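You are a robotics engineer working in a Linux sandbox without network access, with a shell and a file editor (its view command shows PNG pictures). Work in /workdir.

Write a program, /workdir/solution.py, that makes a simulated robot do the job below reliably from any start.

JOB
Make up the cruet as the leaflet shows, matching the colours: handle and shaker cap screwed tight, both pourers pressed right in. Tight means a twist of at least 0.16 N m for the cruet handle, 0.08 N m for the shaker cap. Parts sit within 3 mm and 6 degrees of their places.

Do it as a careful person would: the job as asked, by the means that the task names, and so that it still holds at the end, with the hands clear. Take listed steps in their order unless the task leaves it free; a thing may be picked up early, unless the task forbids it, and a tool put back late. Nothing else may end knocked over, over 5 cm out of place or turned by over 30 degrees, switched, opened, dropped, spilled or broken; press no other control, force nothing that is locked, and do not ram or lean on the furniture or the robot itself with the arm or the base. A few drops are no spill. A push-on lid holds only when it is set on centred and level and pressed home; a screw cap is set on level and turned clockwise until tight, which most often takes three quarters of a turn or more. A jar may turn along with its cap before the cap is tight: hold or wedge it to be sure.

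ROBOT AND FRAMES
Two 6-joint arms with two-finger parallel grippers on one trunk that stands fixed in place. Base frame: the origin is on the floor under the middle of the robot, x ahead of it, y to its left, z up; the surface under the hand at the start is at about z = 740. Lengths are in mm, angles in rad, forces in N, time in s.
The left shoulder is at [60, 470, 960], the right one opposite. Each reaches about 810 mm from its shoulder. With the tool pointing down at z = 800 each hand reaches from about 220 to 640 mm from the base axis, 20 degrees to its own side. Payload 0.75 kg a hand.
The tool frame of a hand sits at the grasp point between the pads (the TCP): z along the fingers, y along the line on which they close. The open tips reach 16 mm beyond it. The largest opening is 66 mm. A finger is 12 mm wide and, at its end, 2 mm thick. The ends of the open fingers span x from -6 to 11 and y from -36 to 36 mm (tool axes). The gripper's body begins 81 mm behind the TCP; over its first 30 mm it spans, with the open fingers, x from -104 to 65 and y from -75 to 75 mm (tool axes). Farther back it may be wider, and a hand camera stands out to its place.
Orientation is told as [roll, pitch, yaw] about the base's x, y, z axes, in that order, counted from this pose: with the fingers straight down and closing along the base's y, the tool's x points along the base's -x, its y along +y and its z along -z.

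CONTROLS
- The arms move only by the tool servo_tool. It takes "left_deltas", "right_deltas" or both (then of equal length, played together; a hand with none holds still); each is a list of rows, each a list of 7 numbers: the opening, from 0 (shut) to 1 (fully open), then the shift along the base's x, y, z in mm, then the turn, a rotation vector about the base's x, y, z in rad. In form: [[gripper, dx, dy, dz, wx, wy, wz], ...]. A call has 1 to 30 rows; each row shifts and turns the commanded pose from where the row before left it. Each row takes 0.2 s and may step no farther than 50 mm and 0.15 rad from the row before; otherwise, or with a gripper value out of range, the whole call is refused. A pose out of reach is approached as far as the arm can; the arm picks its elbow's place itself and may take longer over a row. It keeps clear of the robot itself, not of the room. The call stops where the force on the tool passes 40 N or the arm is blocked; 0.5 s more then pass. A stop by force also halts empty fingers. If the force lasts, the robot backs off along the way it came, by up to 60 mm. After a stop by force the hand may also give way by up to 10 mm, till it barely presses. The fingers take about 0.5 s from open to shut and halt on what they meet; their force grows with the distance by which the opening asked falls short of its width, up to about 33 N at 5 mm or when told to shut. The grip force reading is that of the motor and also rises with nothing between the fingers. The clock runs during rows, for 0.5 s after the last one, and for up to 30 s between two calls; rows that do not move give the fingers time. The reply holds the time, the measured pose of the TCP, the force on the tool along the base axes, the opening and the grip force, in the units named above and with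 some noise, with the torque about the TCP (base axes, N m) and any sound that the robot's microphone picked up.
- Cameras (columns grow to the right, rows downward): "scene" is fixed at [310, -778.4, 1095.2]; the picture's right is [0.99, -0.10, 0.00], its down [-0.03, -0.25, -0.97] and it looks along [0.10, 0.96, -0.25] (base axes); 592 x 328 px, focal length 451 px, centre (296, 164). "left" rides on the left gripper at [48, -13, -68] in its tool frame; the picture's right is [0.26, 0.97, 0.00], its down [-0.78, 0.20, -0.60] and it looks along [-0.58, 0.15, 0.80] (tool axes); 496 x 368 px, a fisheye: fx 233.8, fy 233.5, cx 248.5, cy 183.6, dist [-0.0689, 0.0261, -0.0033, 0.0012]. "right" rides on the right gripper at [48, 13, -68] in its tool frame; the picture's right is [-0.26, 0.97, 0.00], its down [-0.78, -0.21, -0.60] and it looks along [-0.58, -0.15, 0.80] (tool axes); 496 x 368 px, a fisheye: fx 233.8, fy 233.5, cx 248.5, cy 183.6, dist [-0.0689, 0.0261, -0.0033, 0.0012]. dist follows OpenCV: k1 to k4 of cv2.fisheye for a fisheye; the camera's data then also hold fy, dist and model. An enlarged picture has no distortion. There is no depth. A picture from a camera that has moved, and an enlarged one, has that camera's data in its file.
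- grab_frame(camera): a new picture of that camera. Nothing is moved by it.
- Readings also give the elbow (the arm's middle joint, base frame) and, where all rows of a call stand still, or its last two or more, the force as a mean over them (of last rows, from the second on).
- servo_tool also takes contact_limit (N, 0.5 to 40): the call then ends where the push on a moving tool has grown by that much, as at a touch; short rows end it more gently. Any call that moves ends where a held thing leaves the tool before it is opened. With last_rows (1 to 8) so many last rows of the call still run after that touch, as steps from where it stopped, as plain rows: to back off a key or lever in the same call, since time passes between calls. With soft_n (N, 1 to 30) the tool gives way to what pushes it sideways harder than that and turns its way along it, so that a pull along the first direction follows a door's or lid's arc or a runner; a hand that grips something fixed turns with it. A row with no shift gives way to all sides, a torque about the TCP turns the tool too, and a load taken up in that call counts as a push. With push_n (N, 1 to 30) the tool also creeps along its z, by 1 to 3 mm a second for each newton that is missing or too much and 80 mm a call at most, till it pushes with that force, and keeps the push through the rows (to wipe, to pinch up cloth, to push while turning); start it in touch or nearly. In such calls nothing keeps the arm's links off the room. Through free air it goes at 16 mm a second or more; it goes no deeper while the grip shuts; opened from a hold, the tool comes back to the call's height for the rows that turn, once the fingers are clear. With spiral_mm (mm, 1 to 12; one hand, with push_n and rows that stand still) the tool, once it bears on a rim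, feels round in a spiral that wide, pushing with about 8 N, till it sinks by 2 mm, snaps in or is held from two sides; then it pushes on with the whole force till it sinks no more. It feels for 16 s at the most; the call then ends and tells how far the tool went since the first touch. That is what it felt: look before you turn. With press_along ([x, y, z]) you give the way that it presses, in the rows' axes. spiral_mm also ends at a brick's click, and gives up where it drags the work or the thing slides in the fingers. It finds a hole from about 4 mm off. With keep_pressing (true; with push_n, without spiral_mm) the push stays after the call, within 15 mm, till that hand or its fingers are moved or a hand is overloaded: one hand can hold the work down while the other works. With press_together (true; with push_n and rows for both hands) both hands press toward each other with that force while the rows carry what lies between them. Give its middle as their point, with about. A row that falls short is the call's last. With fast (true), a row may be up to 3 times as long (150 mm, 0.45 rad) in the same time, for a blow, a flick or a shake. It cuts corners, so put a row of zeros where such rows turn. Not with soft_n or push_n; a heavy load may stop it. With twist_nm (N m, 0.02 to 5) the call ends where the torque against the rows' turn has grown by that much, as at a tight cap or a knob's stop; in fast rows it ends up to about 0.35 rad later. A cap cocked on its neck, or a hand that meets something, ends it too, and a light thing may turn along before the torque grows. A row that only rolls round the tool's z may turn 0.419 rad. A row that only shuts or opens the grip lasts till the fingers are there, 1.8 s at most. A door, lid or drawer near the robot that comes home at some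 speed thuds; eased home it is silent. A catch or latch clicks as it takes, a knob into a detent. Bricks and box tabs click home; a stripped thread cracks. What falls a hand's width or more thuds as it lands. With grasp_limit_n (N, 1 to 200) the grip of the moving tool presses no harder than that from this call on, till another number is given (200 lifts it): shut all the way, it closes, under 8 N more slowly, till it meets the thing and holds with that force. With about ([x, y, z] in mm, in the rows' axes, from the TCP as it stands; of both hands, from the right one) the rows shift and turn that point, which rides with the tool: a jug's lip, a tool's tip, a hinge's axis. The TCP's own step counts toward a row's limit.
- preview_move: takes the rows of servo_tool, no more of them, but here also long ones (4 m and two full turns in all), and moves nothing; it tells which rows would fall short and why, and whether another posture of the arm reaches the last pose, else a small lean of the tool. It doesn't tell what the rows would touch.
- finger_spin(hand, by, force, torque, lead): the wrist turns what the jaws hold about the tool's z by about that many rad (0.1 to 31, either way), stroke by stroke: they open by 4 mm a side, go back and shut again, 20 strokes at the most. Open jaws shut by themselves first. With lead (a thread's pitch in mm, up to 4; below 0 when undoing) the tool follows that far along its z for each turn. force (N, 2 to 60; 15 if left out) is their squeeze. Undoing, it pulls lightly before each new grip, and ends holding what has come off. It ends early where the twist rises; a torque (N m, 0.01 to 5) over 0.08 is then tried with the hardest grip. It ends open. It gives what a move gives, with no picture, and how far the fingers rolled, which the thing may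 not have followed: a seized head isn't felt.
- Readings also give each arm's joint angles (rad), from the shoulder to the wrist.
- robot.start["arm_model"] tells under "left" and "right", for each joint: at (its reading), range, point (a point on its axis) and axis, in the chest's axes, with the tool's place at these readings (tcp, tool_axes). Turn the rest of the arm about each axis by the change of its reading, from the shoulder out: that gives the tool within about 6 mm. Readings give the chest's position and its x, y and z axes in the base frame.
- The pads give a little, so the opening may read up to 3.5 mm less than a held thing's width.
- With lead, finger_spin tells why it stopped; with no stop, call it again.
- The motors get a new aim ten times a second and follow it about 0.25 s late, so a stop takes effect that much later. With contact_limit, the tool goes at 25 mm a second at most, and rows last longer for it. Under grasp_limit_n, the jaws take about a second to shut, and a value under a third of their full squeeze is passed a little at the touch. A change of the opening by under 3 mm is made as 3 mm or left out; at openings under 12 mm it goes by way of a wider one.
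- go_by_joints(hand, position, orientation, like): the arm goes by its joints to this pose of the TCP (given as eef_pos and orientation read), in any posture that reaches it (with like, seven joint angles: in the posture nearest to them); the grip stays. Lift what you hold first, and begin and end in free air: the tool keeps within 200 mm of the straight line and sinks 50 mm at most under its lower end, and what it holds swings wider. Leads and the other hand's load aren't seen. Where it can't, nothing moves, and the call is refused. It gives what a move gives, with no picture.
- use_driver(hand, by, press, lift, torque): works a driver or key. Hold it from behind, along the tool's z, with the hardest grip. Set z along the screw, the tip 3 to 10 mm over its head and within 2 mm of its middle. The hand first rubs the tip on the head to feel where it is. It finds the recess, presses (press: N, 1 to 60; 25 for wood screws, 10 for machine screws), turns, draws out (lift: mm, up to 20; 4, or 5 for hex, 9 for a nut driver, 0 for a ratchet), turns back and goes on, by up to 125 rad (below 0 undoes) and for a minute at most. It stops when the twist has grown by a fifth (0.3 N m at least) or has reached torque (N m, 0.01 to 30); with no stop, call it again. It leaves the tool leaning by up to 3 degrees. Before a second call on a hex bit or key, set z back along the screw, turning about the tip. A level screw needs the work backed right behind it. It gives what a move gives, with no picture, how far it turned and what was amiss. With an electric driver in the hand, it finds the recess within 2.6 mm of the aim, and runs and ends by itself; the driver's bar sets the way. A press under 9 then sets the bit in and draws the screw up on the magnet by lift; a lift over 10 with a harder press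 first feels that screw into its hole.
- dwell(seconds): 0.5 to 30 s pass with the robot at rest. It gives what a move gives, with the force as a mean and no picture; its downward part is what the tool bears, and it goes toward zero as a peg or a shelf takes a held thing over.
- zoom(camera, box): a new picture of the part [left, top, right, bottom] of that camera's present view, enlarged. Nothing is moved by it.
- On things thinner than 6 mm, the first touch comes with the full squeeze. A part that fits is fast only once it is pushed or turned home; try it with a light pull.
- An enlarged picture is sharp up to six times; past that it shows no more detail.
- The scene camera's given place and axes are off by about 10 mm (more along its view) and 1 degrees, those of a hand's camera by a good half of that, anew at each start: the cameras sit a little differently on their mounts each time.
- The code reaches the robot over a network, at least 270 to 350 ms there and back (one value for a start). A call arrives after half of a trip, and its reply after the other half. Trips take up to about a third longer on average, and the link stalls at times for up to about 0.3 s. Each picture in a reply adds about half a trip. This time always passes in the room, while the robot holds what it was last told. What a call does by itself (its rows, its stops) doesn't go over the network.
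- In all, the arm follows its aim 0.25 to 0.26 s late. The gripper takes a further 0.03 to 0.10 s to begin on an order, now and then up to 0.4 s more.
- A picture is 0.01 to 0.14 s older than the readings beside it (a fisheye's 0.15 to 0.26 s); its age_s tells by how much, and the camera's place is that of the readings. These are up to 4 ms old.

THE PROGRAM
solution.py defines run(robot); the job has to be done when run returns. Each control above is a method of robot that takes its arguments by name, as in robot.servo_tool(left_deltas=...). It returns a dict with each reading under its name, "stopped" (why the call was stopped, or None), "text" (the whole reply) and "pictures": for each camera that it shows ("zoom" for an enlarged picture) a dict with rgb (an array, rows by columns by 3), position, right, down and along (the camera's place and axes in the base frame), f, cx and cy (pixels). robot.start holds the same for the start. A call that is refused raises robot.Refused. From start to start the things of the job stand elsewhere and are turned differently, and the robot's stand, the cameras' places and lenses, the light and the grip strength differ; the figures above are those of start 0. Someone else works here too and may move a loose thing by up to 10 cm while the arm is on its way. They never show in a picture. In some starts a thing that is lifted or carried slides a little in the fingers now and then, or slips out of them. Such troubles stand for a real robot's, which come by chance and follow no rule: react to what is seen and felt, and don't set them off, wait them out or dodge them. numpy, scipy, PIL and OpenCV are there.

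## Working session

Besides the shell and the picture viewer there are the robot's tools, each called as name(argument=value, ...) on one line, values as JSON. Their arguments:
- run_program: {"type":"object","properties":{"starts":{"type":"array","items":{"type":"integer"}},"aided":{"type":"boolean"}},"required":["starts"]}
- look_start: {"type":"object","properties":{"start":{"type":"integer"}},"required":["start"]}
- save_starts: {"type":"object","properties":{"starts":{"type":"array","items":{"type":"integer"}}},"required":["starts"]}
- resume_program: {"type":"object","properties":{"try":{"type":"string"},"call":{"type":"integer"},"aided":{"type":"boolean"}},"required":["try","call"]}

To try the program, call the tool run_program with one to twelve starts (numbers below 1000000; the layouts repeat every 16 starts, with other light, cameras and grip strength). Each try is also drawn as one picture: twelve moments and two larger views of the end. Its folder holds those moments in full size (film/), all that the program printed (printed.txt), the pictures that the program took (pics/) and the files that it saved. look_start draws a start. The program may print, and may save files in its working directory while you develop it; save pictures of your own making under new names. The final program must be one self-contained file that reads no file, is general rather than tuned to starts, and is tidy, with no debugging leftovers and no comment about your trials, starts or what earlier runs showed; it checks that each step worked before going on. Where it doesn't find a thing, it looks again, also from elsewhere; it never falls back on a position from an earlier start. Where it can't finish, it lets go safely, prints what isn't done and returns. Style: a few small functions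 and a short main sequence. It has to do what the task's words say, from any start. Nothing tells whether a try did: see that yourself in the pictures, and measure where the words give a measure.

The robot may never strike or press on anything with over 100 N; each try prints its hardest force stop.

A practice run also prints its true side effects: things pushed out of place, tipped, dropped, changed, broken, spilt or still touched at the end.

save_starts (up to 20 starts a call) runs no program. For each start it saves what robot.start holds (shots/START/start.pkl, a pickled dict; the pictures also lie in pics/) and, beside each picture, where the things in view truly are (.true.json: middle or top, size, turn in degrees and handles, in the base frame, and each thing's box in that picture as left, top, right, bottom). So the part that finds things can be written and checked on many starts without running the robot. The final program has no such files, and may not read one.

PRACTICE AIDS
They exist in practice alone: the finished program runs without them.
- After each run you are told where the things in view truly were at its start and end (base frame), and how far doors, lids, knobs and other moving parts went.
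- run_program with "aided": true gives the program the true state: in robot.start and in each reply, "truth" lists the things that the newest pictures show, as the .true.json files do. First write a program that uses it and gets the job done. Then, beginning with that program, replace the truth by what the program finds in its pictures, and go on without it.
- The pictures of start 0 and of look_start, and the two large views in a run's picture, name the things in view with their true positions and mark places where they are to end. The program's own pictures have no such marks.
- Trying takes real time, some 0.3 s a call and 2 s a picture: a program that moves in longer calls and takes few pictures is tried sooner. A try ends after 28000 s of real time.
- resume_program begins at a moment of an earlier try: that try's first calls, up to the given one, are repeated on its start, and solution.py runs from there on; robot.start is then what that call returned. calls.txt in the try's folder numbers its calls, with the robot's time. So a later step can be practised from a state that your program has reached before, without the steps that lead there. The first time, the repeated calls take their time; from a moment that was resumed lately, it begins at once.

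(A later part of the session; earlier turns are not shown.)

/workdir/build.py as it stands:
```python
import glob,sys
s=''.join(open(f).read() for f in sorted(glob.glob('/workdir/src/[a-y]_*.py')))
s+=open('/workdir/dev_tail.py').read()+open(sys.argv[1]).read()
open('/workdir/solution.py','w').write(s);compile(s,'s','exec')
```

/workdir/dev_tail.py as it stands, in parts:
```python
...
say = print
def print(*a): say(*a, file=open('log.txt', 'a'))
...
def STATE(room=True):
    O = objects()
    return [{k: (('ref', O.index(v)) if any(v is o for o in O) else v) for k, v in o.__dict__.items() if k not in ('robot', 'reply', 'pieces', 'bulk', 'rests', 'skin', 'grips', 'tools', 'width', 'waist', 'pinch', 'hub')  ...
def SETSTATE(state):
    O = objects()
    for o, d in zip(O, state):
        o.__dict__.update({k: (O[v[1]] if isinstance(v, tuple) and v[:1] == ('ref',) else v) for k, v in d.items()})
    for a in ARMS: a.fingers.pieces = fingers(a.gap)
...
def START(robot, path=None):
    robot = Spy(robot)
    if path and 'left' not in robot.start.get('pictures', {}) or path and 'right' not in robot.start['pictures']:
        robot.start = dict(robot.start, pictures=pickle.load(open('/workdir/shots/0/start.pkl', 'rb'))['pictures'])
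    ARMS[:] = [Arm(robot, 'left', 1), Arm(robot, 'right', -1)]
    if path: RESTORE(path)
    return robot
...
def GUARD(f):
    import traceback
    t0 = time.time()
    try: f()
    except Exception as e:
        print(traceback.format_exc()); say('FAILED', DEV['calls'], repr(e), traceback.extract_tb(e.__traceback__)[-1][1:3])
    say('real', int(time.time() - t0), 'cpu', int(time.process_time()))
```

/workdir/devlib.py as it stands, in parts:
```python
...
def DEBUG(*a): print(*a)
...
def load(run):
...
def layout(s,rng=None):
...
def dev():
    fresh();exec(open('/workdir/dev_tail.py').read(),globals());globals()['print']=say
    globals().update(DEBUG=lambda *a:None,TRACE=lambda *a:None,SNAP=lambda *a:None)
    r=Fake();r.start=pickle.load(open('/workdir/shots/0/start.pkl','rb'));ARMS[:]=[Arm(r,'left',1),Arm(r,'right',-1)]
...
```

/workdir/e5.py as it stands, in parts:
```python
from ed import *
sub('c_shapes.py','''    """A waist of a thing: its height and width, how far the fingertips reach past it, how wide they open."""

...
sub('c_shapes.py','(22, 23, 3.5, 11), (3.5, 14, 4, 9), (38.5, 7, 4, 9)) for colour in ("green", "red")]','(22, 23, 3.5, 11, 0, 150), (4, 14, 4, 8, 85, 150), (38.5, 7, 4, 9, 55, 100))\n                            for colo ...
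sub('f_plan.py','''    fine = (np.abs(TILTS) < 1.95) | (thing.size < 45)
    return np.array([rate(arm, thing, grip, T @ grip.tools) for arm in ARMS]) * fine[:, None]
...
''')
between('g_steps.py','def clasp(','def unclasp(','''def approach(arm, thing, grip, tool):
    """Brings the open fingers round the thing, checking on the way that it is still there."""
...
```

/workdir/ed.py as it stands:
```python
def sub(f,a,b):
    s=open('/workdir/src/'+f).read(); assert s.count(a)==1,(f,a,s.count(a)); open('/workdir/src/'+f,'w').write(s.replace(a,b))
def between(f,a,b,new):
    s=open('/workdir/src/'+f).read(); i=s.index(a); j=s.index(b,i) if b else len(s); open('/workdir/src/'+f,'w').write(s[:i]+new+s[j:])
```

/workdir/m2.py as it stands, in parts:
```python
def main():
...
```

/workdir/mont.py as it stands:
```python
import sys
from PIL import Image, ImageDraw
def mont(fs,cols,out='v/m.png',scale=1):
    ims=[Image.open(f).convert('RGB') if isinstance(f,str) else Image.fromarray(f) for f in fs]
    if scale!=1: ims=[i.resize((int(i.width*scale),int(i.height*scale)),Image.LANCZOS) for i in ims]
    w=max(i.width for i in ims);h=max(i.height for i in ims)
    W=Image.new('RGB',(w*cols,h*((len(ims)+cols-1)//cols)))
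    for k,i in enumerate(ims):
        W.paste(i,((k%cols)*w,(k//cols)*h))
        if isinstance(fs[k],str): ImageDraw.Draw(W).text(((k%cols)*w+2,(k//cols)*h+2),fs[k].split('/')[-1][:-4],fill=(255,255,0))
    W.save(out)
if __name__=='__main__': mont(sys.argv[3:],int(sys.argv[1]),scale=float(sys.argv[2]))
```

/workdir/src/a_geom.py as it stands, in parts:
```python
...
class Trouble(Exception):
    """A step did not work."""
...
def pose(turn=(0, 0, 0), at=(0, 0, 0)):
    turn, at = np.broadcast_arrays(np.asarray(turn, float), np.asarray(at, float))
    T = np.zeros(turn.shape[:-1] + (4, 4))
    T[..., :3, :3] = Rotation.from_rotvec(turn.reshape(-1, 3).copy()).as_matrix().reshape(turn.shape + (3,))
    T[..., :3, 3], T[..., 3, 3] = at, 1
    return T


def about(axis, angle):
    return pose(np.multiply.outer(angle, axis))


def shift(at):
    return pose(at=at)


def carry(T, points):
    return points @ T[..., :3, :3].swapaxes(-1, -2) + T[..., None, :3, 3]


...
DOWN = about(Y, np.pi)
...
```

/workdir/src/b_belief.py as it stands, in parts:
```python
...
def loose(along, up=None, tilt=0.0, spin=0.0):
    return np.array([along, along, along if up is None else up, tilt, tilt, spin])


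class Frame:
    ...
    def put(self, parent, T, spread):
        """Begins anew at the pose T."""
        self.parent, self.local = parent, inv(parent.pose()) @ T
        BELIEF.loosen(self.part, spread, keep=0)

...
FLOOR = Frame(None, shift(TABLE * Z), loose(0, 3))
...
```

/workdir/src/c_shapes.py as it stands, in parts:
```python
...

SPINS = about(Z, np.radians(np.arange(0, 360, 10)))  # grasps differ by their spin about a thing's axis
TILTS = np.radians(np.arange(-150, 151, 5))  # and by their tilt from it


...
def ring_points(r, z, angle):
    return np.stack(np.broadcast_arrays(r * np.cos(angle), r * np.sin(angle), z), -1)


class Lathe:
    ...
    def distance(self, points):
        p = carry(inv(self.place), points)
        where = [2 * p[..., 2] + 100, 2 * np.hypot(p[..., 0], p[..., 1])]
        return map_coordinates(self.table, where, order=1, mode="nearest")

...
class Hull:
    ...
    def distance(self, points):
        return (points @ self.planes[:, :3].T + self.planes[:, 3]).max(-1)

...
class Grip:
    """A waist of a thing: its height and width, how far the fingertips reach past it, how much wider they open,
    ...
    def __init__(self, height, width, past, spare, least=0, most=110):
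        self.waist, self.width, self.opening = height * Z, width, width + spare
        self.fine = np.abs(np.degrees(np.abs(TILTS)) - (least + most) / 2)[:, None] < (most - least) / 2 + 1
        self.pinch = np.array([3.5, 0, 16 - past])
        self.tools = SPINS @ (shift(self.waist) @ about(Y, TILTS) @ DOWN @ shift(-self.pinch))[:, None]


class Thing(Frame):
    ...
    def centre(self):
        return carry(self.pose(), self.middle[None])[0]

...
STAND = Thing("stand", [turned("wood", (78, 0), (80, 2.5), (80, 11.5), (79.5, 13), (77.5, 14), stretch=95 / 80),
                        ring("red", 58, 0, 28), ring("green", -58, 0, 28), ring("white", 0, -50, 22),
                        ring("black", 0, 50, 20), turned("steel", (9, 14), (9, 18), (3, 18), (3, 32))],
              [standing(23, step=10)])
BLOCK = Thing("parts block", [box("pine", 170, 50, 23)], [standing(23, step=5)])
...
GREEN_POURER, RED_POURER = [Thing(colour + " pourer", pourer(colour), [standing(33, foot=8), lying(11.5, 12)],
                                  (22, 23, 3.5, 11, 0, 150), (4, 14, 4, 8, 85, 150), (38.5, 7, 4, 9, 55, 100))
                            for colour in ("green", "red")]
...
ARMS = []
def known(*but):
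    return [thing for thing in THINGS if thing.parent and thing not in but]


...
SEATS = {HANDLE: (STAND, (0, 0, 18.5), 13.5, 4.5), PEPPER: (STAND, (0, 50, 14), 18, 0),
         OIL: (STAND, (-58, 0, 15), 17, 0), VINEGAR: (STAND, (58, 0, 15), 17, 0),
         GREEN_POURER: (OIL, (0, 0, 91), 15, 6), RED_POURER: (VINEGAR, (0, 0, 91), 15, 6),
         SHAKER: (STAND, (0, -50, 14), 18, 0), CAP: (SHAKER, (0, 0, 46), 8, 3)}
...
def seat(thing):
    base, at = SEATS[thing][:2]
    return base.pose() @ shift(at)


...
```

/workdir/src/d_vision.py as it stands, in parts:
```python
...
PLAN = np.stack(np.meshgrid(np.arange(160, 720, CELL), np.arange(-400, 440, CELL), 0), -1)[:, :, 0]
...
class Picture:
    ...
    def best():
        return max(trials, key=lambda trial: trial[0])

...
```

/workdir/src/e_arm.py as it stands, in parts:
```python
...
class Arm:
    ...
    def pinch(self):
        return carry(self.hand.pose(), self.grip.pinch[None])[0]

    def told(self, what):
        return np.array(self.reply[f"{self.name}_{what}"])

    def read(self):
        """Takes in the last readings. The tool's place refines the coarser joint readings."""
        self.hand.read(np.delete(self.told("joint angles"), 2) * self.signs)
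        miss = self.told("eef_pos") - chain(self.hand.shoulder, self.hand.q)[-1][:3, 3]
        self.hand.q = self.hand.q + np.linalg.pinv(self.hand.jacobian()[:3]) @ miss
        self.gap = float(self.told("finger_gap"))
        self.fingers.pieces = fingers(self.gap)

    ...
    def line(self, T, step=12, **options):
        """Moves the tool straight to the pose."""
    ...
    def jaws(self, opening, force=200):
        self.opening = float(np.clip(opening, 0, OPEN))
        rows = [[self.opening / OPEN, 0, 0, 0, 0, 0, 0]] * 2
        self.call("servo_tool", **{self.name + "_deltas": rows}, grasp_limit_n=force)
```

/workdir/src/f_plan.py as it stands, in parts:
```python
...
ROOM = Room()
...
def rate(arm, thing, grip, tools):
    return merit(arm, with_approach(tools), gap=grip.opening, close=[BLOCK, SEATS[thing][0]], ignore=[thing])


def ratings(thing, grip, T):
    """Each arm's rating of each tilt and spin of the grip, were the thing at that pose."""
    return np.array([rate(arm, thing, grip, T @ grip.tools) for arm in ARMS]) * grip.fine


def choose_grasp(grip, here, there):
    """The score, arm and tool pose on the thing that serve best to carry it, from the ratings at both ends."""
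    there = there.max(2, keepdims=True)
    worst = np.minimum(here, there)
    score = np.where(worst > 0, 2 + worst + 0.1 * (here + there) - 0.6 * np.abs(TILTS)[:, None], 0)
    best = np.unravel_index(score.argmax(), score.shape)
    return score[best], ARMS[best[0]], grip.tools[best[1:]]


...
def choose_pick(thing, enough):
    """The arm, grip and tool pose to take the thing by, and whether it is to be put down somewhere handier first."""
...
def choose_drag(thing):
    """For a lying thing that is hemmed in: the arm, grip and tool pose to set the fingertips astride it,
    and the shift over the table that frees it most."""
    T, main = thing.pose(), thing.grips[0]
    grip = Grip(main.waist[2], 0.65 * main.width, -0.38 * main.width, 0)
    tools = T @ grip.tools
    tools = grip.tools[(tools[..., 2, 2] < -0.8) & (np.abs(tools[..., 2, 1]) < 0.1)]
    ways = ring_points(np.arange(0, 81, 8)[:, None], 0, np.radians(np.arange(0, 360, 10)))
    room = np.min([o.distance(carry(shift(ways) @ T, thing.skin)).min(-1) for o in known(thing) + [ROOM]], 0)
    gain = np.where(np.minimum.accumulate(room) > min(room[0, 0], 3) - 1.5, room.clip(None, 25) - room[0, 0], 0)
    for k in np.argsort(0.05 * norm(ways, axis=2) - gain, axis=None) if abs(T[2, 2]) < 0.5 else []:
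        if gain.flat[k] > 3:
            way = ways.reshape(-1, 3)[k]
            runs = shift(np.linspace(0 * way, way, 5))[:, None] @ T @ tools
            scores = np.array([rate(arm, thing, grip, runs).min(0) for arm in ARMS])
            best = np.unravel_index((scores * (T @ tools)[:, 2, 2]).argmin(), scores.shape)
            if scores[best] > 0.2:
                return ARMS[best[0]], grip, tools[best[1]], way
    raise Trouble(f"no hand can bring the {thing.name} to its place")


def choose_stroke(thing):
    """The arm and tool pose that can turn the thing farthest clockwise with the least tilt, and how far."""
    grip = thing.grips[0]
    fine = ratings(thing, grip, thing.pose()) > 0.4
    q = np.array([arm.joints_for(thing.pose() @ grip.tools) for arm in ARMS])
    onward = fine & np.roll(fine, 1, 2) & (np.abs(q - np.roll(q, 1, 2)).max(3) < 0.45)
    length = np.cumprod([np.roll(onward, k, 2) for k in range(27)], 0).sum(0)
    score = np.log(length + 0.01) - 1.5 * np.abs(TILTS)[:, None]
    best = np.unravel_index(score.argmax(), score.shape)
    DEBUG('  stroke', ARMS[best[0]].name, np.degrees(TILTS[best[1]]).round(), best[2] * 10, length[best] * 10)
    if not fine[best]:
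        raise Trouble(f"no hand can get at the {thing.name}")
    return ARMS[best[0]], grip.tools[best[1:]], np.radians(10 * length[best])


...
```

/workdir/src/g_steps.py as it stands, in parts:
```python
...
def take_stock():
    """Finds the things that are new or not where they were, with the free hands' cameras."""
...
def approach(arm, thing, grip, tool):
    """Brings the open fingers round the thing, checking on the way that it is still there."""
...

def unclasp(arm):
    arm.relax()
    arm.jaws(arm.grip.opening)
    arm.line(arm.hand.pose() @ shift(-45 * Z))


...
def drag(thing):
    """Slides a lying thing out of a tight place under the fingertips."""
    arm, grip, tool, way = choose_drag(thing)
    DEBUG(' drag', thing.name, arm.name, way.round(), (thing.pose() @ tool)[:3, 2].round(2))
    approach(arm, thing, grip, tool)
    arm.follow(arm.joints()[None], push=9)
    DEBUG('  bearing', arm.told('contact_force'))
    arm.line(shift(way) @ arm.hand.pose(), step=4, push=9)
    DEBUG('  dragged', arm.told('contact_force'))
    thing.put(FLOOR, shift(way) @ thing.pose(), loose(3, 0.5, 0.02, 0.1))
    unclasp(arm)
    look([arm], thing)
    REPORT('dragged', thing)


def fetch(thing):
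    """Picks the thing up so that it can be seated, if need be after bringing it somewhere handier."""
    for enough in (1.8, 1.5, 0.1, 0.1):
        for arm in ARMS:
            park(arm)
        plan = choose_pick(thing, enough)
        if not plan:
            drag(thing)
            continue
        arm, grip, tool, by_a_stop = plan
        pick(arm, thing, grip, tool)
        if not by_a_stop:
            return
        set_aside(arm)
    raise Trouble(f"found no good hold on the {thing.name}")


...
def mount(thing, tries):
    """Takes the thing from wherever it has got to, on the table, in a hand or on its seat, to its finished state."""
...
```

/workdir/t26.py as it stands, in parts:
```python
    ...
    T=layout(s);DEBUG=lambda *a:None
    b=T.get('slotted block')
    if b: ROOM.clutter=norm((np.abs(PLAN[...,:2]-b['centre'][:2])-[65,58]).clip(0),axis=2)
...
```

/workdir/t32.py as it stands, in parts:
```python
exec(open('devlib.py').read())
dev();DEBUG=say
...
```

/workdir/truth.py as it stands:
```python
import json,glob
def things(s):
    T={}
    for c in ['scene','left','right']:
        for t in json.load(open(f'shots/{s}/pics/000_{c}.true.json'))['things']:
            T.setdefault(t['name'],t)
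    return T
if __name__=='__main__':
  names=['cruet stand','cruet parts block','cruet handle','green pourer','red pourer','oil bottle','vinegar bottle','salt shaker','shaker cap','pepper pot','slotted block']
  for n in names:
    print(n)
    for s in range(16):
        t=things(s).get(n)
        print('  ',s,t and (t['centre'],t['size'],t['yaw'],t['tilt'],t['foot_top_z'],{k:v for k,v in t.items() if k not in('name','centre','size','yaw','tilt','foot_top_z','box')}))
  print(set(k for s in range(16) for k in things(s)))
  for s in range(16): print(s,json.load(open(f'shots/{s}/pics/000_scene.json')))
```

```bash
cd /workdir; nproc; cat > t9.py <<'EOF'
exec(open('devlib.py').read())
for s in map(int,sys.argv[1:]) if sys.argv[1:] else range(16):
    T=layout(s);DEBUG=lambda *a:None;out=[];t0=time.time()
    b=T.get('slotted block')
    if b: ROOM.clutter=norm((np.abs(PLAN[...,:2]-b['centre'][:2])-[65,58]).clip(0),axis=2)
    def tilt(G): return round(np.degrees(np.arccos(-G[2,2]))*np.sign(-G[2,0]))
    for t in SEATS:
        o=t.name[:4]
        for k in range(2):
            t1=time.time();plan=choose_pick(t,1.8)
            if plan:
                arm,g,G,stop=plan
                o+=' %s%+d'%(arm.name[0],tilt(G))+(' [stop w%d %ds]'%(g.width,time.time()-t1) if stop else '');break
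            try: arm,g,G,way=choose_drag(t);o+=' DRAG %s %s'%(arm.name[0],way.round());t.put(FLOOR,shift(way)@t.pose(),loose(1))
            except Trouble: o+=' FAIL';break
        t.put(SEATS[t][0],seat(t),loose(0))
        out.append(o)
    print(s,' | '.join(out),round(time.time()-t0),flush=True)
EOF
(python3 t9.py 0 1 2 3 & python3 t9.py 4 5 6 7 & python3 t9.py 8 9 10 11 & python3 t9.py 12 13 14 15; wait) | sort -n
```

```text
2
0 hand l+40 | pepp r-60 | oil  l+0 | vine r+10 | gree l-60 | red  r-105 [stop w14 83s] | salt l-20 | shak l+15 94
1 hand l-20 | pepp r-35 | oil  l+0 | vine r+5 | gree l-65 | red  l-45 | salt l-20 | shak l+15 10
2 hand l+25 | pepp r+30 | oil  l+0 | vine r+0 | gree l-90 | red  r-35 | salt l-20 | shak l+15 11
3 hand l+20 | pepp r+35 | oil  l+0 | vine r+0 | gree l+80 [stop w7 36s] | red  r-90 | salt l-20 | shak l+15 45
4 hand l+80 | pepp r+50 | oil  l+0 | vine r-5 | gree l-35 | red  r-70 [stop w7 48s] | salt l-20 | shak l+15 60
5 hand l+25 | pepp r+55 | oil  l+0 | vine r+10 | gree l-10 | red  r-40 | salt l-20 | shak l+15 11
6 hand l-30 | pepp l+35 | oil  l+0 | vine r+20 | gree l-35 | red  FAIL | salt l-20 | shak l+15 30
7 hand l-20 | pepp l+40 | oil  l+0 | vine r+0 | gree l+85 [stop w14 61s] | red  r-90 | salt l-20 | shak l+15 70
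8 hand l+40 | pepp l+40 | oil  l+0 | vine r+10 | gree l-25 | red  r-35 | salt l-20 | shak l+15 13
9 hand r+35 | pepp r+30 | oil  l+0 | vine r+0 | gree l+95 | red  r+80 | salt l-20 | shak l+15 14
10 hand l+25 | pepp l+45 | oil  l+0 | vine r-5 | gree l-10 | red  r-70 | salt l-20 | shak l+15 13
11 hand l+30 | pepp l-15 | oil  l+0 | vine r+10 | gree l-15 | red  r+75 | salt l-20 | shak l+15 14
12 hand r-30 | pepp l+40 | oil  l-10 | vine r-15 | gree l+100 [stop w14 84s] | red  r-75 | salt l+20 [stop w36 68s] | shak r+30 163
13 hand l-10 | pepp l+25 | oil  l+0 | vine r-15 | gree l+80 | red  l-15 | salt l-20 | shak l+15 7
14 hand l-70 [stop w10 5s] | pepp l-15 | oil  l+0 | vine r-15 | gree l+0 | red  r-35 | salt l-20 | shak l+15 11
15 hand l+40 | pepp r+65 | oil  l+10 | vine r+10 | gree l+65 | red  FAIL | salt l-20 | shak l+15 18
```

```bash
cd /workdir; cat > e6.py <<'EOF'
from ed import *
sub('c_shapes.py','''        self.fine = np.abs(np.degrees(np.abs(TILTS)) - (least + most) / 2)[:, None] < (most - least) / 2 + 1
''','''        self.tilts = np.radians([tilt for tilt in range(-most, most + 1, 5) if abs(tilt) >= least])[:, None]
''')
sub('c_shapes.py','''SPINS @ (shift(self.waist) @ about(Y, TILTS) @ DOWN @ shift(-self.pinch))[:, None]''','''SPINS @ shift(self.waist) @ about(Y, self.tilts) @ DOWN @ shift(-self.pinch)''')
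sub('c_shapes.py','''  # grasps differ by their spin about a thing's axis
TILTS = np.radians(np.arange(-150, 151, 5))  # and by their tilt from it
''','''  # grasps differ by their tilt from a thing's axis and their spin about it
''')
sub('f_plan.py',' for arm in ARMS]) * grip.fine',' for arm in ARMS])')
sub('f_plan.py','0.6 * np.abs(TILTS)[:, None]','0.6 * np.abs(grip.tilts)')
sub('f_plan.py','1.5 * np.abs(TILTS)[:, None]','1.5 * np.abs(grip.tilts)')
sub('f_plan.py','np.degrees(TILTS[best[1]])','np.degrees(grip.tilts[best[1], 0])')
EOF
python3 e6.py; grep -n TILTS src/*; cat > t33.py <<'EOF'
exec(open('devlib.py').read())
for s in (6,15):
    T=layout(s);DEBUG=lambda *a:None
    b=T.get('slotted block')
    if b: ROOM.clutter=norm((np.abs(PLAN[...,:2]-b['centre'][:2])-[65,58]).clip(0),axis=2)
    for t in list(SEATS)[:5]: t.put(SEATS[t][0],seat(t),loose(0))
    thing=RED_POURER;T=thing.pose();main=thing.grips[0]
    print(s,T[:3,3].round(),T[:3,2].round(2),'block',BLOCK.centre().round(),'stand',STAND.centre().round(),ROOM.rear,b and b['centre'])
    grip = Grip(main.waist[2], 0.65 * main.width, -0.38 * main.width, 0)
    tools = T @ grip.tools
    tools = grip.tools[(tools[..., 2, 2] < -0.8) & (np.abs(tools[..., 2, 1]) < 0.1)]
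    ways = ring_points(np.arange(0, 81, 8)[:, None], 0, np.radians(np.arange(0, 360, 10)))
    print([(o.name[:5] if o is not ROOM else 'room',o.distance(carry(T,thing.skin)).min().round(1)) for o in known(thing)+[ROOM]])
    room = np.min([o.distance(carry(shift(ways) @ T, thing.skin)).min(-1) for o in known(thing) + [ROOM]], 0)
    print(np.int32(room))
    print(np.array([rate(arm,thing,grip,T@tools) for arm in ARMS]).round(2))
    for g in thing.grips: print(ratings(thing,g,T).max().round(2))
EOF
python3 t33.py
```

```text
6 [548.  29. 752.] [ 0.36 -0.93  0.  ] block [593.  75. 752.] stand [448.  75. 756.] 667.4459532706318 [583.0, -242.0, 751.0]
[('stand', np.float64(21.9)), ('parts', np.float64(0.1)), ('oil b', np.float64(93.3)), ('vineg', np.float64(49.5)), ('salt ', np.float64(233.0)), ('shake', np.float64(246.0)), ('peppe', np.float64(49.2)), ('handl', np.float64(49.5)), ('green', np.float64(153.8)), ('room', np.float64(76.6))]
[[  0   0   0   0   0   0   0   0   0   0   0   0   0   0   0   0   0   0   0   0   0   0   0   0   0   0   0   0   0   0   0   0   0   0   0   0]
 [ -7  -7  -7  -6  -6  -5  -3  -2  -1  -1  -1   0   1   2   3   4   5   5   6   7   7   6   6   5   4   2   1   0  -1  -2  -3  -5  -6  -6  -7  -7]
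 [-11 -11 -11 -11 -11 -10  -7  -7  -6  -6  -4  -2  -1   0   2   4   6   6   7   8  10  12  12  10   8   5   2   0  -2  -3  -6  -8  -8 -10 -11 -11]
 [-11 -11 -11 -11 -11 -11 -11  -9 -10 -10  -7  -3   0   1   0  -1  -1   0   0   2   5   8  12  15  12   8   4   2   0  -4  -8 -10 -11 -11 -11 -11]
 [-11 -11 -11 -11 -11 -11 -11 -11 -11 -11  -6   0   0  -3  -5  -6  -6  -6  -4  -2   0   5  10  15  16  11   7   3   2   0  -5  -9 -10 -11 -11 -11]
 [-11 -11 -11 -11 -11 -11 -11 -11 -11 -11  -4   0  -3  -6  -6  -6  -6  -6  -6  -6  -2   2   8  14  20  15  10  10   4   0  -6 -10 -11 -11 -11 -11]
 [-11 -11 -11 -11 -11 -11 -11 -11 -11 -11  -3  -2  -6  -6  -6  -6  -6  -6  -6  -6  -6   0   7  15  22  20  18  12   5   3   0  -4 -10 -11 -11 -11]
 [-11 -11 -11 -11 -11 -11 -11 -11 -11 -11  -2  -3  -6  -6  -6  -6  -6  -6  -6  -6  -6  -1   7  16  24  23  21  14  13  11   7   1  -5 -11 -11 -11]
 [-11 -11 -11 -11 -11 -11 -11 -11 -11 -11   0  -5  -6  -6  -6  -6  -6  -6  -6  -6  -6  -1   7  17  26  31  24  22  21  18  13   7   0  -8 -11 -11]
 [ -4  -5  -8 -11 -11 -11 -11 -11 -11 -11   0  -6  -6  -6  -6  -6  -6  -6  -6  -6  -6  -2   8  19  29  35  29  30  29  26  20  13   4  -3  -8  -5]
 [  3   2  -1  -7 -11 -11 -11 -11 -11 -11   1  -6  -6  -9  -6  -6  -6  -6  -6  -6  -6  -1  10  21  32  39  37  38  37  33  27  19   9   1  -1   2]]
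[[-1. -1. -1. -1. -1. -1. -1. -1. -1. -1. -1. -1. -1. -1. -1. -1. -1. -1. -1. -1. -1. -1. -1. -1.]
 [-1. -1. -1. -1. -1. -1. -1. -1. -1. -1. -1. -1. -1. -1. -1. -1. -1. -1. -1. -1. -1. -1. -1. -1.]]
-0.0
-0.0
-0.0
15 [640. -82. 752.] [-0.97  0.26  0.  ] block [593.  22. 752.] stand [442.  29. 756.] 666.7554339306788 None
[('stand', np.float64(49.5)), ('parts', np.float64(-8.4)), ('oil b', np.float64(153.7)), ('vineg', np.float64(84.8)), ('salt ', np.float64(261.2)), ('shake', np.float64(304.9)), ('peppe', np.float64(98.8)), ('handl', np.float64(101.5)), ('green', np.float64(204.9)), ('room', np.float64(24.6))]
[[ -8  -8  -8  -8  -8  -8  -8  -8  -8  -8  -8  -8  -8  -8  -8  -8  -8  -8  -8  -8  -8  -8  -8  -8  -8  -8  -8  -8  -8  -8  -8  -8  -8  -8  -8  -8]
 [ -7  -9 -10 -11 -11 -11 -11 -11 -10  -9  -8  -8  -7  -7  -6  -5  -5  -4  -3  -2  -2  -1  -2  -2  -1  -1   0   0   0   0  -1  -1  -2  -3  -5  -6]
 [ -6  -9 -11 -11 -11 -11 -11 -11 -11 -11 -11 -11 -11  -9  -8  -6  -3  -1   0   0   3   3   4   2   4   5   6   7   7   6   6   4   2   0  -1  -4]
 [ -6 -10 -11 -11 -11 -11 -11 -11 -11 -11 -11 -11 -11 -11 -11 -10  -7  -3   0   4   7   9   9   8  10  13  14  15  15  14  13  11   8   5   1  -1]
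 [ -5 -10 -11 -11 -11 -11 -11 -11 -11 -11 -11 -11 -11 -11 -11 -11 -10  -5   0   5  11  13  14  14  17  20  22  23  19  15  11   7   4   1   0  -1]
 [ -8  -7  -8 -11 -11 -11 -11 -11 -11 -11 -11 -11 -11 -11 -11 -11 -10  -4   0   6  12  19  20  20  23  27  29  24  18  13   8   3   0  -3  -6  -7]
 [-14 -14 -12  -9 -11 -11 -11 -11 -11 -11 -11 -11 -11 -11 -11 -11  -8  -4   1   7  14  22  26  25  30  34  31  24  17  11   4   0  -5  -9 -12 -14]
 [-21 -20 -18 -15 -10 -11 -11 -11 -11 -11 -11 -11 -11 -11 -11 -11  -8  -1   4  10  16  26  30  31  36  40  32  24  16   8   1  -4 -10 -15 -18 -20]
 [-27 -27 -24 -20 -15  -9 -11 -11 -11 -11 -11 -11 -11 -11 -11 -11  -5   0   8  12  20  29  37  37  43  42  33  24  15   6  -1  -9 -15 -20 -24 -27]
 [-34 -33 -30 -26 -20 -13  -9 -11 -11 -11 -11 -11 -11 -11 -11  -5   1   5   9  19  24  32  43  43  49  44  34  24  14   4  -4 -13 -20 -26 -30 -33]
 [-41 -40 -37 -32 -25 -17  -8 -11 -11 -11 -11 -11 -11 -11  -7  -1   0   3  11  21  26  35  48  48  56  46  35  24  13   2  -8 -17 -25 -32 -37 -40]]
[[-1. -1. -1. -1. -1. -1. -1. -1. -1. -1. -1. -1. -1. -1. -1. -1. -1. -1. -1. -1. -1. -1. -1. -1.]
 [-1. -1. -1. -1. -1. -1. -1. -1. -1. -1. -1. -1. -1. -1. -1. -1. -1. -1. -1. -1. -1. -1. -1. -1.]]
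-0.01
-0.02
-0.01
```

```bash
cd /workdir; cat > e7.py <<'EOF'
from ed import *
sub('f_plan.py','''    tools = T @ grip.tools
    tools = grip.tools[(tools[..., 2, 2] < -0.8) & (np.abs(tools[..., 2, 1]) < 0.1)]
''','''    tools = grip.tools[(T @ grip.tools)[..., 2, 2] < -0.75]
    upright = (T @ tools)[:, 2, 2] ** 2 - (T @ tools)[:, 2, 1] ** 2
''')
sub('f_plan.py','(scores * (T @ tools)[:, 2, 2]).argmin()','(scores.clip(0, 0.6) * upright).argmax()')
EOF
python3 e7.py; python3 t9.py 6 15; cat > m2.py <<'EOF'
def main():
    mount(RED_POURER, 0)
def run(robot):
    START(robot, '/workdir/runs/039_start86/mark544.pkl')
    GUARD(main)
EOF
python3 build.py m2.py; sed -n 540,546p runs/039_start86/calls.txt | cut -c1-150
```

```text
6 hand l-30 | pepp l+35 | oil  l+0 | vine r+20 | gree l-35 | red  DRAG r [-28. -48.   0.] r-55 | salt l-20 | shak l+15 15
15 hand l+40 | pepp r+65 | oil  l+10 | vine r+10 | gree l+65 | red  DRAG r [ -7. -39.   0.] r-50 | salt l-20 | shak l+15 15
540 1054.3 s servo_tool
541 1054.6 s grab_frame
542 1058.7 s servo_tool
543 1059.0 s grab_frame
544 1062.6 s servo_tool
545 1080.7 s servo_tool
546 1084.2 s servo_tool
```

resume_program(try="039_start86", call=544, aided=true)

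```text
start 86: the program ran to its end; ended at 1084 s after 4 calls; force stops 0; side effects: none; picture: runs/040_start86/film.png
truly, at the start (base frame, mm): cruet stand middle [448.0, 75.0, 756.0], turned -90.0 degrees; oil bottle middle [490.0, 249.0, 793.0], turned -106.0 degrees; vinegar bottle middle [497.0, -157.0, 793.0], turned -104.0 degrees; salt shaker middle [396.0, 248.0, 767.0], turned 116.0 degrees; pepper pot middle [294.0, -75.0, 769.0], turned -142.0 degrees; cruet handle middle [593.0, 75.0, 826.0], turned 90.0 degrees; green pourer middle [615.0, 206.0, 751.0], turned -133.0 degrees; red pourer middle [559.0, 0.0, 751.0], turned 21.0 degrees; shaker cap middle [285.0, 97.0, 747.0], turned 95.0 degrees; cruet parts block middle [593.0, 75.0, 751.0], turned -90.0 degrees; burner bar middle [583.0, -208.0, 775.0], turned -90.0 degrees; burner bar middle [583.0, -242.0, 775.0], turned -90.0 degrees
truly, at the end (base frame, mm): cruet stand middle [446.0, 74.0, 756.0], turned -92.0 degrees; oil bottle middle [448.0, 132.0, 807.0], turned 163.0 degrees; vinegar bottle middle [445.0, 17.0, 807.0], turned -47.0 degrees; salt shaker middle [396.0, 248.0, 767.0], turned 116.0 degrees; pepper pot middle [496.0, 71.0, 783.0], turned -132.0 degrees; cruet handle middle [446.0, 74.0, 839.0], turned 5.0 degrees; green pourer middle [447.0, 132.0, 876.0], turned 34.0 degrees; red pourer middle [557.0, 0.0, 751.0], turned 21.0 degrees; shaker cap middle [285.0, 97.0, 747.0], turned 95.0 degrees; cruet parts block middle [590.0, 76.0, 751.0], turned -90.0 degrees; burner bar middle [583.0, -208.0, 775.0], turned -90.0 degrees; burner bar middle [583.0, -242.0, 775.0], turned -90.0 degrees; slotted block middle [583.0, -242.0, 751.0], turned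 -90.0 degrees; cruet leaflet middle [785.0, 59.0, 873.0], turned -86.0 degrees; burner bar middle [583.0, -276.0, 775.0], turned -90.0 degrees; thumb nut middle [698.0, -225.0, 747.0], turned 90.0 degrees
FAILED 548 PicklingError("Can't pickle <class '<run_path>.Grip'>: import of module '<run_path>' failed") (1631, 'SNAP')
real 24 cpu 12
```

```bash
cd /workdir; python3 - <<'EOF'
s=open('dev_tail.py').read()
a="return [{k: (('ref', O.index(v)) if any(v is o for o in O) else v) for k, v"
assert s.count(a)==1
s=s.replace(a,"return [{k: (('ref', O.index(v)) if any(v is o for o in O) else None if isinstance(v, Grip) else v) for k, v")
s=s.replace("'pinch', 'hub')","'pinch', 'hub', 'tilts', 'fine')")
open('dev_tail.py','w').write(s)
EOF
cat runs/040_start86/log.txt | cut -c1-150; python3 build.py m2.py
```

```text
 fetch red pourer 0.0
 drag red pourer right [-28. -48.   0.] [ 0.41  0.31 -0.86]
  route 2.0 2 1 112
Traceback (most recent call last):
  File "solution.py", line 1648, in GUARD
    try: f()
         ~^^
  File "solution.py", line 1653, in main
    mount(RED_POURER, 0)
    ~~~~~^^^^^^^^^^^^^^^
  File "solution.py", line 1512, in mount
    fetch(thing)
    ~~~~~^^^^^^^
  File "solution.py", line 1418, in fetch
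    drag(thing)
    ~~~~^^^^^^^
  File "solution.py", line 1400, in drag
    approach(arm, thing, grip, tool)
    ~~~~~~~~^^^^^^^^^^^^^^^^^^^^^^^^
  File "solution.py", line 1278, in approach
    look([arm], thing)
    ~~~~^^^^^^^^^^^^^^
  File "solution.py", line 1248, in look
    SNAP(pictures, things)
    ~~~~^^^^^^^^^^^^^^^^^^
  File "solution.py", line 1631, in SNAP
    pickle.dump((STATE(False), [(ARMS.index(p.arm), p.q, p.shot) for p in pics], [THINGS.index(t) for t in things], DEV['truth']), open('snap%03d.pkl'
    ~~~~~~~~~~~^^^^^^^^^^^^^^^^^^^^^^^^^^^^^^^^^^^^^^^^^^^^^^^^^^^^^^^^^^^^^^^^^^^^^^^^^^^^^^^^^^^^^^^^^^^^^^^^^^^^^^^^^^^^^^^^^^^^^^^^^^^^^^^^^^^^^^^
_pickle.PicklingError: Can't pickle <class '<run_path>.Grip'>: import of module '<run_path>' failed
```

resume_program(try="039_start86", call=544, aided=true)

```text
start 86: the program ran to its end; ended at 1104 s after 18 calls; force stops 0; side effects: none; picture: runs/041_start86/film.png
truly, at the start (base frame, mm): cruet stand middle [448.0, 75.0, 756.0], turned -90.0 degrees; oil bottle middle [490.0, 249.0, 793.0], turned -106.0 degrees; vinegar bottle middle [497.0, -157.0, 793.0], turned -104.0 degrees; salt shaker middle [396.0, 248.0, 767.0], turned 116.0 degrees; pepper pot middle [294.0, -75.0, 769.0], turned -142.0 degrees; cruet handle middle [593.0, 75.0, 826.0], turned 90.0 degrees; green pourer middle [615.0, 206.0, 751.0], turned -133.0 degrees; red pourer middle [559.0, 0.0, 751.0], turned 21.0 degrees; shaker cap middle [285.0, 97.0, 747.0], turned 95.0 degrees; cruet parts block middle [593.0, 75.0, 751.0], turned -90.0 degrees; burner bar middle [583.0, -208.0, 775.0], turned -90.0 degrees; burner bar middle [583.0, -242.0, 775.0], turned -90.0 degrees
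truly, at the end (base frame, mm): cruet stand middle [446.0, 74.0, 756.0], turned -92.0 degrees; oil bottle middle [448.0, 132.0, 807.0], turned 163.0 degrees; vinegar bottle middle [445.0, 17.0, 807.0], turned -47.0 degrees; salt shaker middle [396.0, 248.0, 767.0], turned 116.0 degrees; pepper pot middle [496.0, 71.0, 783.0], turned -132.0 degrees; cruet handle middle [446.0, 74.0, 839.0], turned 5.0 degrees; red pourer middle [546.0, -5.0, 752.0], turned -148.0 degrees; shaker cap middle [285.0, 97.0, 747.0], turned 95.0 degrees; burner bar middle [583.0, -208.0, 775.0], turned -90.0 degrees; cruet parts block middle [591.0, 76.0, 751.0], turned -90.0 degrees; burner bar middle [583.0, -242.0, 775.0], turned -90.0 degrees; slotted block middle [583.0, -242.0, 751.0], turned -90.0 degrees; burner bar middle [583.0, -276.0, 775.0], turned -90.0 degrees; thumb nut middle [698.0, -225.0, 747.0], turned 90.0 degrees; cruet leaflet middle [785.0, 59.0, 873.0], turned -86.0 degrees; burner frame middle [605.0, -450.0, 794.0], turned -90.0 degrees
FAILED 562 Trouble("the red pourer isn't where it was") (1253, 'look')
real 56 cpu 12
```

```bash
cd /workdir; grep -v -E "^  File|^    " runs/041_start86/log.txt | cut -c1-170; cat runs/041_start86/trace.txt; ls runs/041_start86; python3 mont.py 3 0.5 runs/041_start86/look*.jpg
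```

```text
 fetch red pourer 0.0
 drag red pourer right [-28. -48.   0.] [ 0.41  0.31 -0.86]
  route 2.0 2 1 112
  look 548 redpou 0.66
  look 550 redpou 0.67
  # at red pou err [-0.   0.4  0.6] tilt 88.1 90 true 557 0 751 yaw 22
  bearing [-5.7 -4.3 10.1]
  dragged [ 6.9  8.4 -1.9]
  look 562 redpou 0.00 redpou*3 0.06 redpou*8 0.16
Traceback (most recent call last):
<run_path>.Trouble: the red pourer isn't where it was

550     glide 21.2 inf [ 2.4 -2.6  0.2  3.1 -3.5 -0.5] [-8.3 -8.9  2.5]
551     glide 14.8 15.2 [-0.5  1.1  0.1  1.7 -9.4  7.7] [-10.4  -9.1   1.4]
552     glide 10.0 9.9 [-0.9  0.7 -0.2  2.  -6.7  7.3] [-9.6 -9.   2.1]
553     glide 6.7 6.5 [-0.3  1.4  0.3  3.2 -6.5  7.1] [-9.6 -8.8  2.3]
554     glide 4.4 4.3 [-0.7  1.4  0.2  3.8 -4.3  6.6] [-9.9 -9.7  3.4]
555     glide 2.2 2.3 [-1.1  1.  -0.2  6.1 -3.4  6.5] [-9.4 -9.4  2.6]
556     glide 0.2 0.2 [ 0.6 -0.8 -0.  -2.3 -7.8  1.5] [ -9.4 -10.1   3.5]
calls.txt
film
film.png
log.txt
look548_0.jpg
look550_0.jpg
look562_0.jpg
pics
printed.txt
snap548.pkl
snap550.pkl
snap562.pkl
solution.py
trace.txt
```

View /workdir/v/m.png

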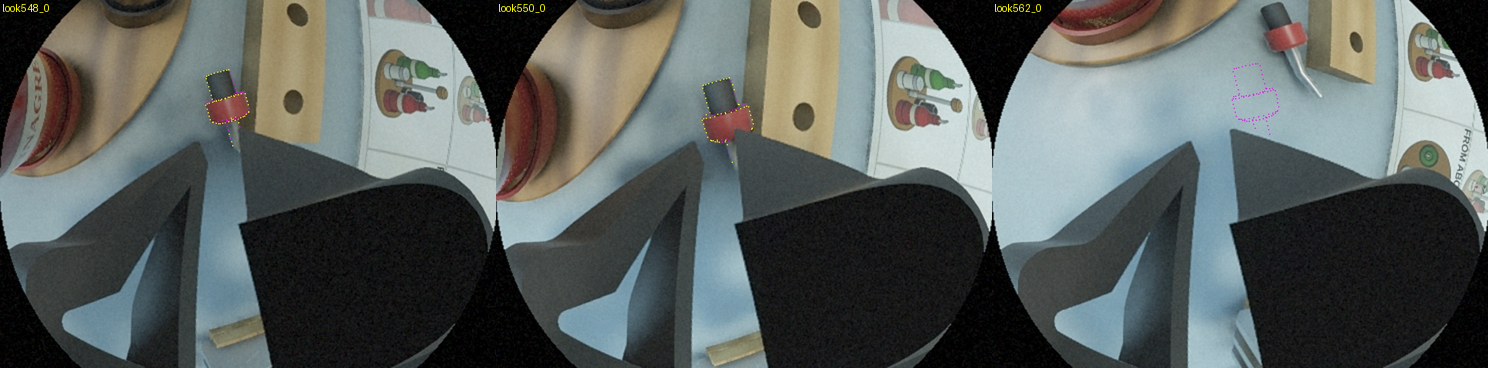

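```bash
cd /workdir; cat > e8.py <<'EOF'
from ed import *
between('g_steps.py',"    thing.put(FLOOR, shift(way) @ thing.pose()","def fetch(","""    unclasp(arm)
    take_stock()


""")
sub('g_steps.py','"""Slides a lying thing out of a tight place under the fingertips."""','"""Slides a lying thing out of a tight place under the fingertips, and sees where it has got to."""')
EOF
python3 e8.py; python3 build.py m2.py
```

```text
(no output)
```

resume_program(try="039_start86", call=544, aided=true)

```text
start 86: the program ran to its end; ended at 1531 s after 202 calls; force stops 0; side effects: none; picture: runs/042_start86/film.png
truly, at the start (base frame, mm): cruet stand middle [448.0, 75.0, 756.0], turned -90.0 degrees; oil bottle middle [490.0, 249.0, 793.0], turned -106.0 degrees; vinegar bottle middle [497.0, -157.0, 793.0], turned -104.0 degrees; salt shaker middle [396.0, 248.0, 767.0], turned 116.0 degrees; pepper pot middle [294.0, -75.0, 769.0], turned -142.0 degrees; cruet handle middle [593.0, 75.0, 826.0], turned 90.0 degrees; green pourer middle [615.0, 206.0, 751.0], turned -133.0 degrees; red pourer middle [559.0, 0.0, 751.0], turned 21.0 degrees; shaker cap middle [285.0, 97.0, 747.0], turned 95.0 degrees; cruet parts block middle [593.0, 75.0, 751.0], turned -90.0 degrees; burner bar middle [583.0, -208.0, 775.0], turned -90.0 degrees; burner bar middle [583.0, -242.0, 775.0], turned -90.0 degrees
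truly, at the end (base frame, mm): cruet stand middle [446.0, 74.0, 756.0], turned -92.0 degrees; oil bottle middle [448.0, 132.0, 807.0], turned 163.0 degrees; vinegar bottle middle [445.0, 17.0, 807.0], turned -47.0 degrees; salt shaker middle [396.0, 248.0, 767.0], turned 116.0 degrees; pepper pot middle [496.0, 71.0, 783.0], turned -132.0 degrees; cruet handle middle [446.0, 74.0, 839.0], turned 5.0 degrees; green pourer middle [447.0, 132.0, 876.0], turned 34.0 degrees; red pourer middle [549.0, -2.0, 752.0], turned -148.0 degrees; shaker cap middle [285.0, 97.0, 747.0], turned 95.0 degrees; burner bar middle [583.0, -276.0, 775.0], turned -90.0 degrees; burner bar middle [583.0, -242.0, 775.0], turned -90.0 degrees; burner frame middle [605.0, -450.0, 794.0], turned -90.0 degrees
FAILED 746 Trouble('found no good hold on the red pourer') (1423, 'fetch')
real 525 cpu 73
```

```bash
cd /workdir; grep -v -E "^  File|^    |route|still|stock" runs/042_start86/log.txt | cut -c1-170
```

```text
 fetch red pourer 0.0
 drag red pourer right [-28. -48.   0.] [ 0.41  0.31 -0.86]
  look 548 redpou 0.74
  look 550 redpou 0.64 redpou*3 0.64 redpou*8 0.63
  # at red pou err [-0.9  0.4  0.6] tilt 88.1 90 true 558 0 751 yaw 22
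  bearing [-2.1 -1.5  9.8]
  dragged [ 6.8  9.  -2.2]
 fetch red pourer 0.0
 drag red pourer right [-28. -48.   0.] [ 0.4   0.33 -0.86]
  look 597 redpou 0.70
  look 599 redpou 0.67
  # at red pou err [-1.4 -0.4  0.7] tilt 88.0 90 true 562 3 751 yaw 20
  bearing [ 2.   2.3 12.1]
  STOP 611 stopped in row 3 (right hand): the held thing left the tool; the commanded pose is now the measured one
  dragged [-6.1 -4.9  1.1]
 fetch red pourer 0.0
 drag red pourer right [-28. -48.   0.] [ 0.4   0.33 -0.85]
  look 650 redpou 0.80
  look 652 redpou 0.69
  # at red pou err [-0.4 -0.4  0.7] tilt 88.0 90 true 562 4 751 yaw 21
  bearing [-1.2 -0.9 10.6]
  dragged [ 6.8  9.  -2.4]
 fetch red pourer 0.0
 drag red pourer right [-19. -53.   0.] [ 0.39  0.36 -0.85]
  look 700 redpou 0.62 redpou*3 0.62 redpou*8 0.62
  look 702 redpou 0.64 redpou*3 0.64 redpou*8 0.64
  # at red pou err [-0.5 -0.7  0.7] tilt 87.8 90 true 559 4 751 yaw -156
  bearing [-3.9 -5.1 10.1]
  dragged [ 6.1  9.5 -1.6]
Traceback (most recent call last):
<run_path>.Trouble: found no good hold on the red pourer
```

```bash
cd /workdir; cat > e9.py <<'EOF'
from ed import *
between('f_plan.py','def choose_drag(','def choose_stroke(','''def choose_drag(thing):
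    """For a thing that is hemmed in: the arm, grip and tool pose to just pinch it, and the shift that frees it most."""
    T, grips = thing.pose(), [Grip(grip.waist[2], grip.width, 1.5, 6, 0, 150) for grip in thing.grips]
    ways = ring_points(np.arange(0, 81, 8)[:, None], 0, np.radians(np.arange(0, 360, 10)))
    room = np.min([o.distance(carry(shift(ways) @ T, thing.skin)).min(-1) for o in known(thing) + [ROOM]], 0)
    gain = np.where(np.minimum.accumulate(room) > min(room[0, 0], 3) - 1.5, room.clip(None, 25) - room[0, 0], 0)
    gain -= 0.05 * norm(ways, axis=2)
    pinches = [(score, arm, grip, tool) for grip in grips for arm, scores in zip(ARMS, ratings(thing, grip, T))
               for score, tool in zip(scores[scores > 0], grip.tools[scores > 0])]
    pinches.sort(key=lambda pinch: -pinch[0])
    for way in ways[gain > 1][np.argsort(-gain[gain > 1])][:40]:
        for _, arm, grip, tool in pinches[:12]:
            if rate(arm, thing, grip, shift(np.linspace(0 * way, way, 5)) @ T @ tool).min() > 0:
                return arm, grip, tool, way
    raise Trouble(f"no hand can bring the {thing.name} to its place")


''')
between('g_steps.py','def drag(','def fetch(','''def drag(thing):
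    """Draws the thing out of a tight place by whatever the fingertips catch of it, and sees where it has got to."""
    arm, grip, tool, way = choose_drag(thing)
    DEBUG(' drag', thing.name, arm.name, grip.width, way.round(), (thing.pose() @ tool)[:3, 2].round(2))
    approach(arm, thing, grip, tool)
    arm.jaws(0)
    DEBUG('  gap', arm.gap, arm.told('contact_force'))
    arm.line(shift(way + 2 * Z) @ arm.hand.pose(), step=5)
    DEBUG('  dragged', arm.gap, arm.told('contact_force'))
    unclasp(arm)
    take_stock()


''')
EOF
python3 e9.py; cat > t34.py <<'EOF'
exec(open('devlib.py').read())
dev()
SETSTATE(pickle.load(open('runs/039_start86/mark544.pkl','rb'))[0])
t=RED_POURER
for g in [Grip(g.waist[2],g.width,1.5,6,0,150) for g in t.grips]:
    r=ratings(t,g,t.pose());b=np.unravel_index(r.argmax(),r.shape);say(g.width,r.max().round(2),(r>0).sum(),np.degrees(g.tilts[b[1]]),b[2]*10)
t0=time.time();arm,g,G,way=choose_drag(t);say(arm.name,g.width,way,time.time()-t0)
EOF
python3 t34.py; cat > t35.py <<'EOF'
# random lying pourers beside a loaded stand
exec(open('devlib.py').read())
rng=np.random.default_rng(int(sys.argv[1]));N={}
for n in range(int(sys.argv[2])):
    s=rng.integers(16);T=layout(s);DEBUG=lambda *a:None
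    b=T.get('slotted block')
    if b: ROOM.clutter=norm((np.abs(PLAN[...,:2]-b['centre'][:2])-[65,58]).clip(0),axis=2)
    for t in list(SEATS)[:5]: t.put(SEATS[t][0],seat(t),loose(0))
    t=RED_POURER;B=BLOCK.centre()
    while True:
        P=shift([rng.uniform(B[0]-70,B[0]+35),STAND.centre()[1]+rng.uniform(-200,200),740])@about(Z,rng.uniform(0,7))@shift(-31*X)@t.rests[1][0]
        d=min(o.distance(carry(P,t.skin)).min() for o in known(t)+[ROOM])
        if 0<d<15: break
    t.put(FLOOR,P,loose(1));o=''
    for k in range(2):
        if max(ratings(t,g,t.pose()).max() for g in t.grips)>0: o+='pick';break
        try: arm,g,G,way=choose_drag(t);o+='drag%d '%g.width;t.put(FLOOR,shift(way)@t.pose(),loose(1))
        except Trouble: o+='FAIL';print(s,t.centre().round(),P[:2,2].round(1),B.round(),STAND.centre().round());break
    N[o]=N.get(o,0)+1
print(N)
EOF
python3 t35.py 1 60 & python3 t35.py 2 60; wait
```

```text
23 -0.0 0 [110.] 250
14 0.45 10 [-65.] 30
7 -0.0 0 [-110.] 60
right 14 [-28.         -48.49742261   0.        ] 0.32531261444091797
{'pick': 59, 'drag7 pick': 1}
{'pick': 60}
```

```bash
cd /workdir; python3 build.py m2.py
```

```text
(no output)
```

resume_program(try="039_start86", call=544, aided=true)

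```text
start 86: the program ran to its end; ended at 1408 s after 173 calls; force stops 0; side effects: cr vinegar pourer is still touched; picture: runs/043_start86/film.png
truly, at the start (base frame, mm): cruet stand middle [448.0, 75.0, 756.0], turned -90.0 degrees; oil bottle middle [490.0, 249.0, 793.0], turned -106.0 degrees; vinegar bottle middle [497.0, -157.0, 793.0], turned -104.0 degrees; salt shaker middle [396.0, 248.0, 767.0], turned 116.0 degrees; pepper pot middle [294.0, -75.0, 769.0], turned -142.0 degrees; cruet handle middle [593.0, 75.0, 826.0], turned 90.0 degrees; green pourer middle [615.0, 206.0, 751.0], turned -133.0 degrees; red pourer middle [559.0, 0.0, 751.0], turned 21.0 degrees; shaker cap middle [285.0, 97.0, 747.0], turned 95.0 degrees; cruet parts block middle [593.0, 75.0, 751.0], turned -90.0 degrees; burner bar middle [583.0, -208.0, 775.0], turned -90.0 degrees; burner bar middle [583.0, -242.0, 775.0], turned -90.0 degrees
truly, at the end (base frame, mm): cruet stand middle [447.0, 74.0, 756.0], turned -92.0 degrees; oil bottle middle [448.0, 132.0, 807.0], turned 163.0 degrees; vinegar bottle middle [445.0, 17.0, 807.0], turned -46.0 degrees; salt shaker middle [396.0, 248.0, 767.0], turned 116.0 degrees; pepper pot middle [496.0, 71.0, 783.0], turned -132.0 degrees; cruet handle middle [447.0, 74.0, 839.0], turned 5.0 degrees; green pourer middle [448.0, 132.0, 876.0], turned 34.0 degrees; red pourer middle [443.0, 20.0, 906.0], turned 141.0 degrees; shaker cap middle [285.0, 97.0, 747.0], turned 95.0 degrees; cruet parts block middle [591.0, 76.0, 751.0], turned -89.0 degrees; burner bar middle [583.0, -208.0, 775.0], turned -90.0 degrees; burner bar middle [583.0, -242.0, 775.0], turned -90.0 degrees; slotted block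 middle [583.0, -242.0, 751.0], turned -90.0 degrees; burner bar middle [583.0, -276.0, 775.0], turned -90.0 degrees; cruet leaflet middle [785.0, 59.0, 873.0], turned -86.0 degrees; thumb nut middle [698.0, -225.0, 747.0], turned 90.0 degrees
FAILED 717 Trouble("the red pourer doesn't go down") (1389, 'place')
real 548 cpu 45
```

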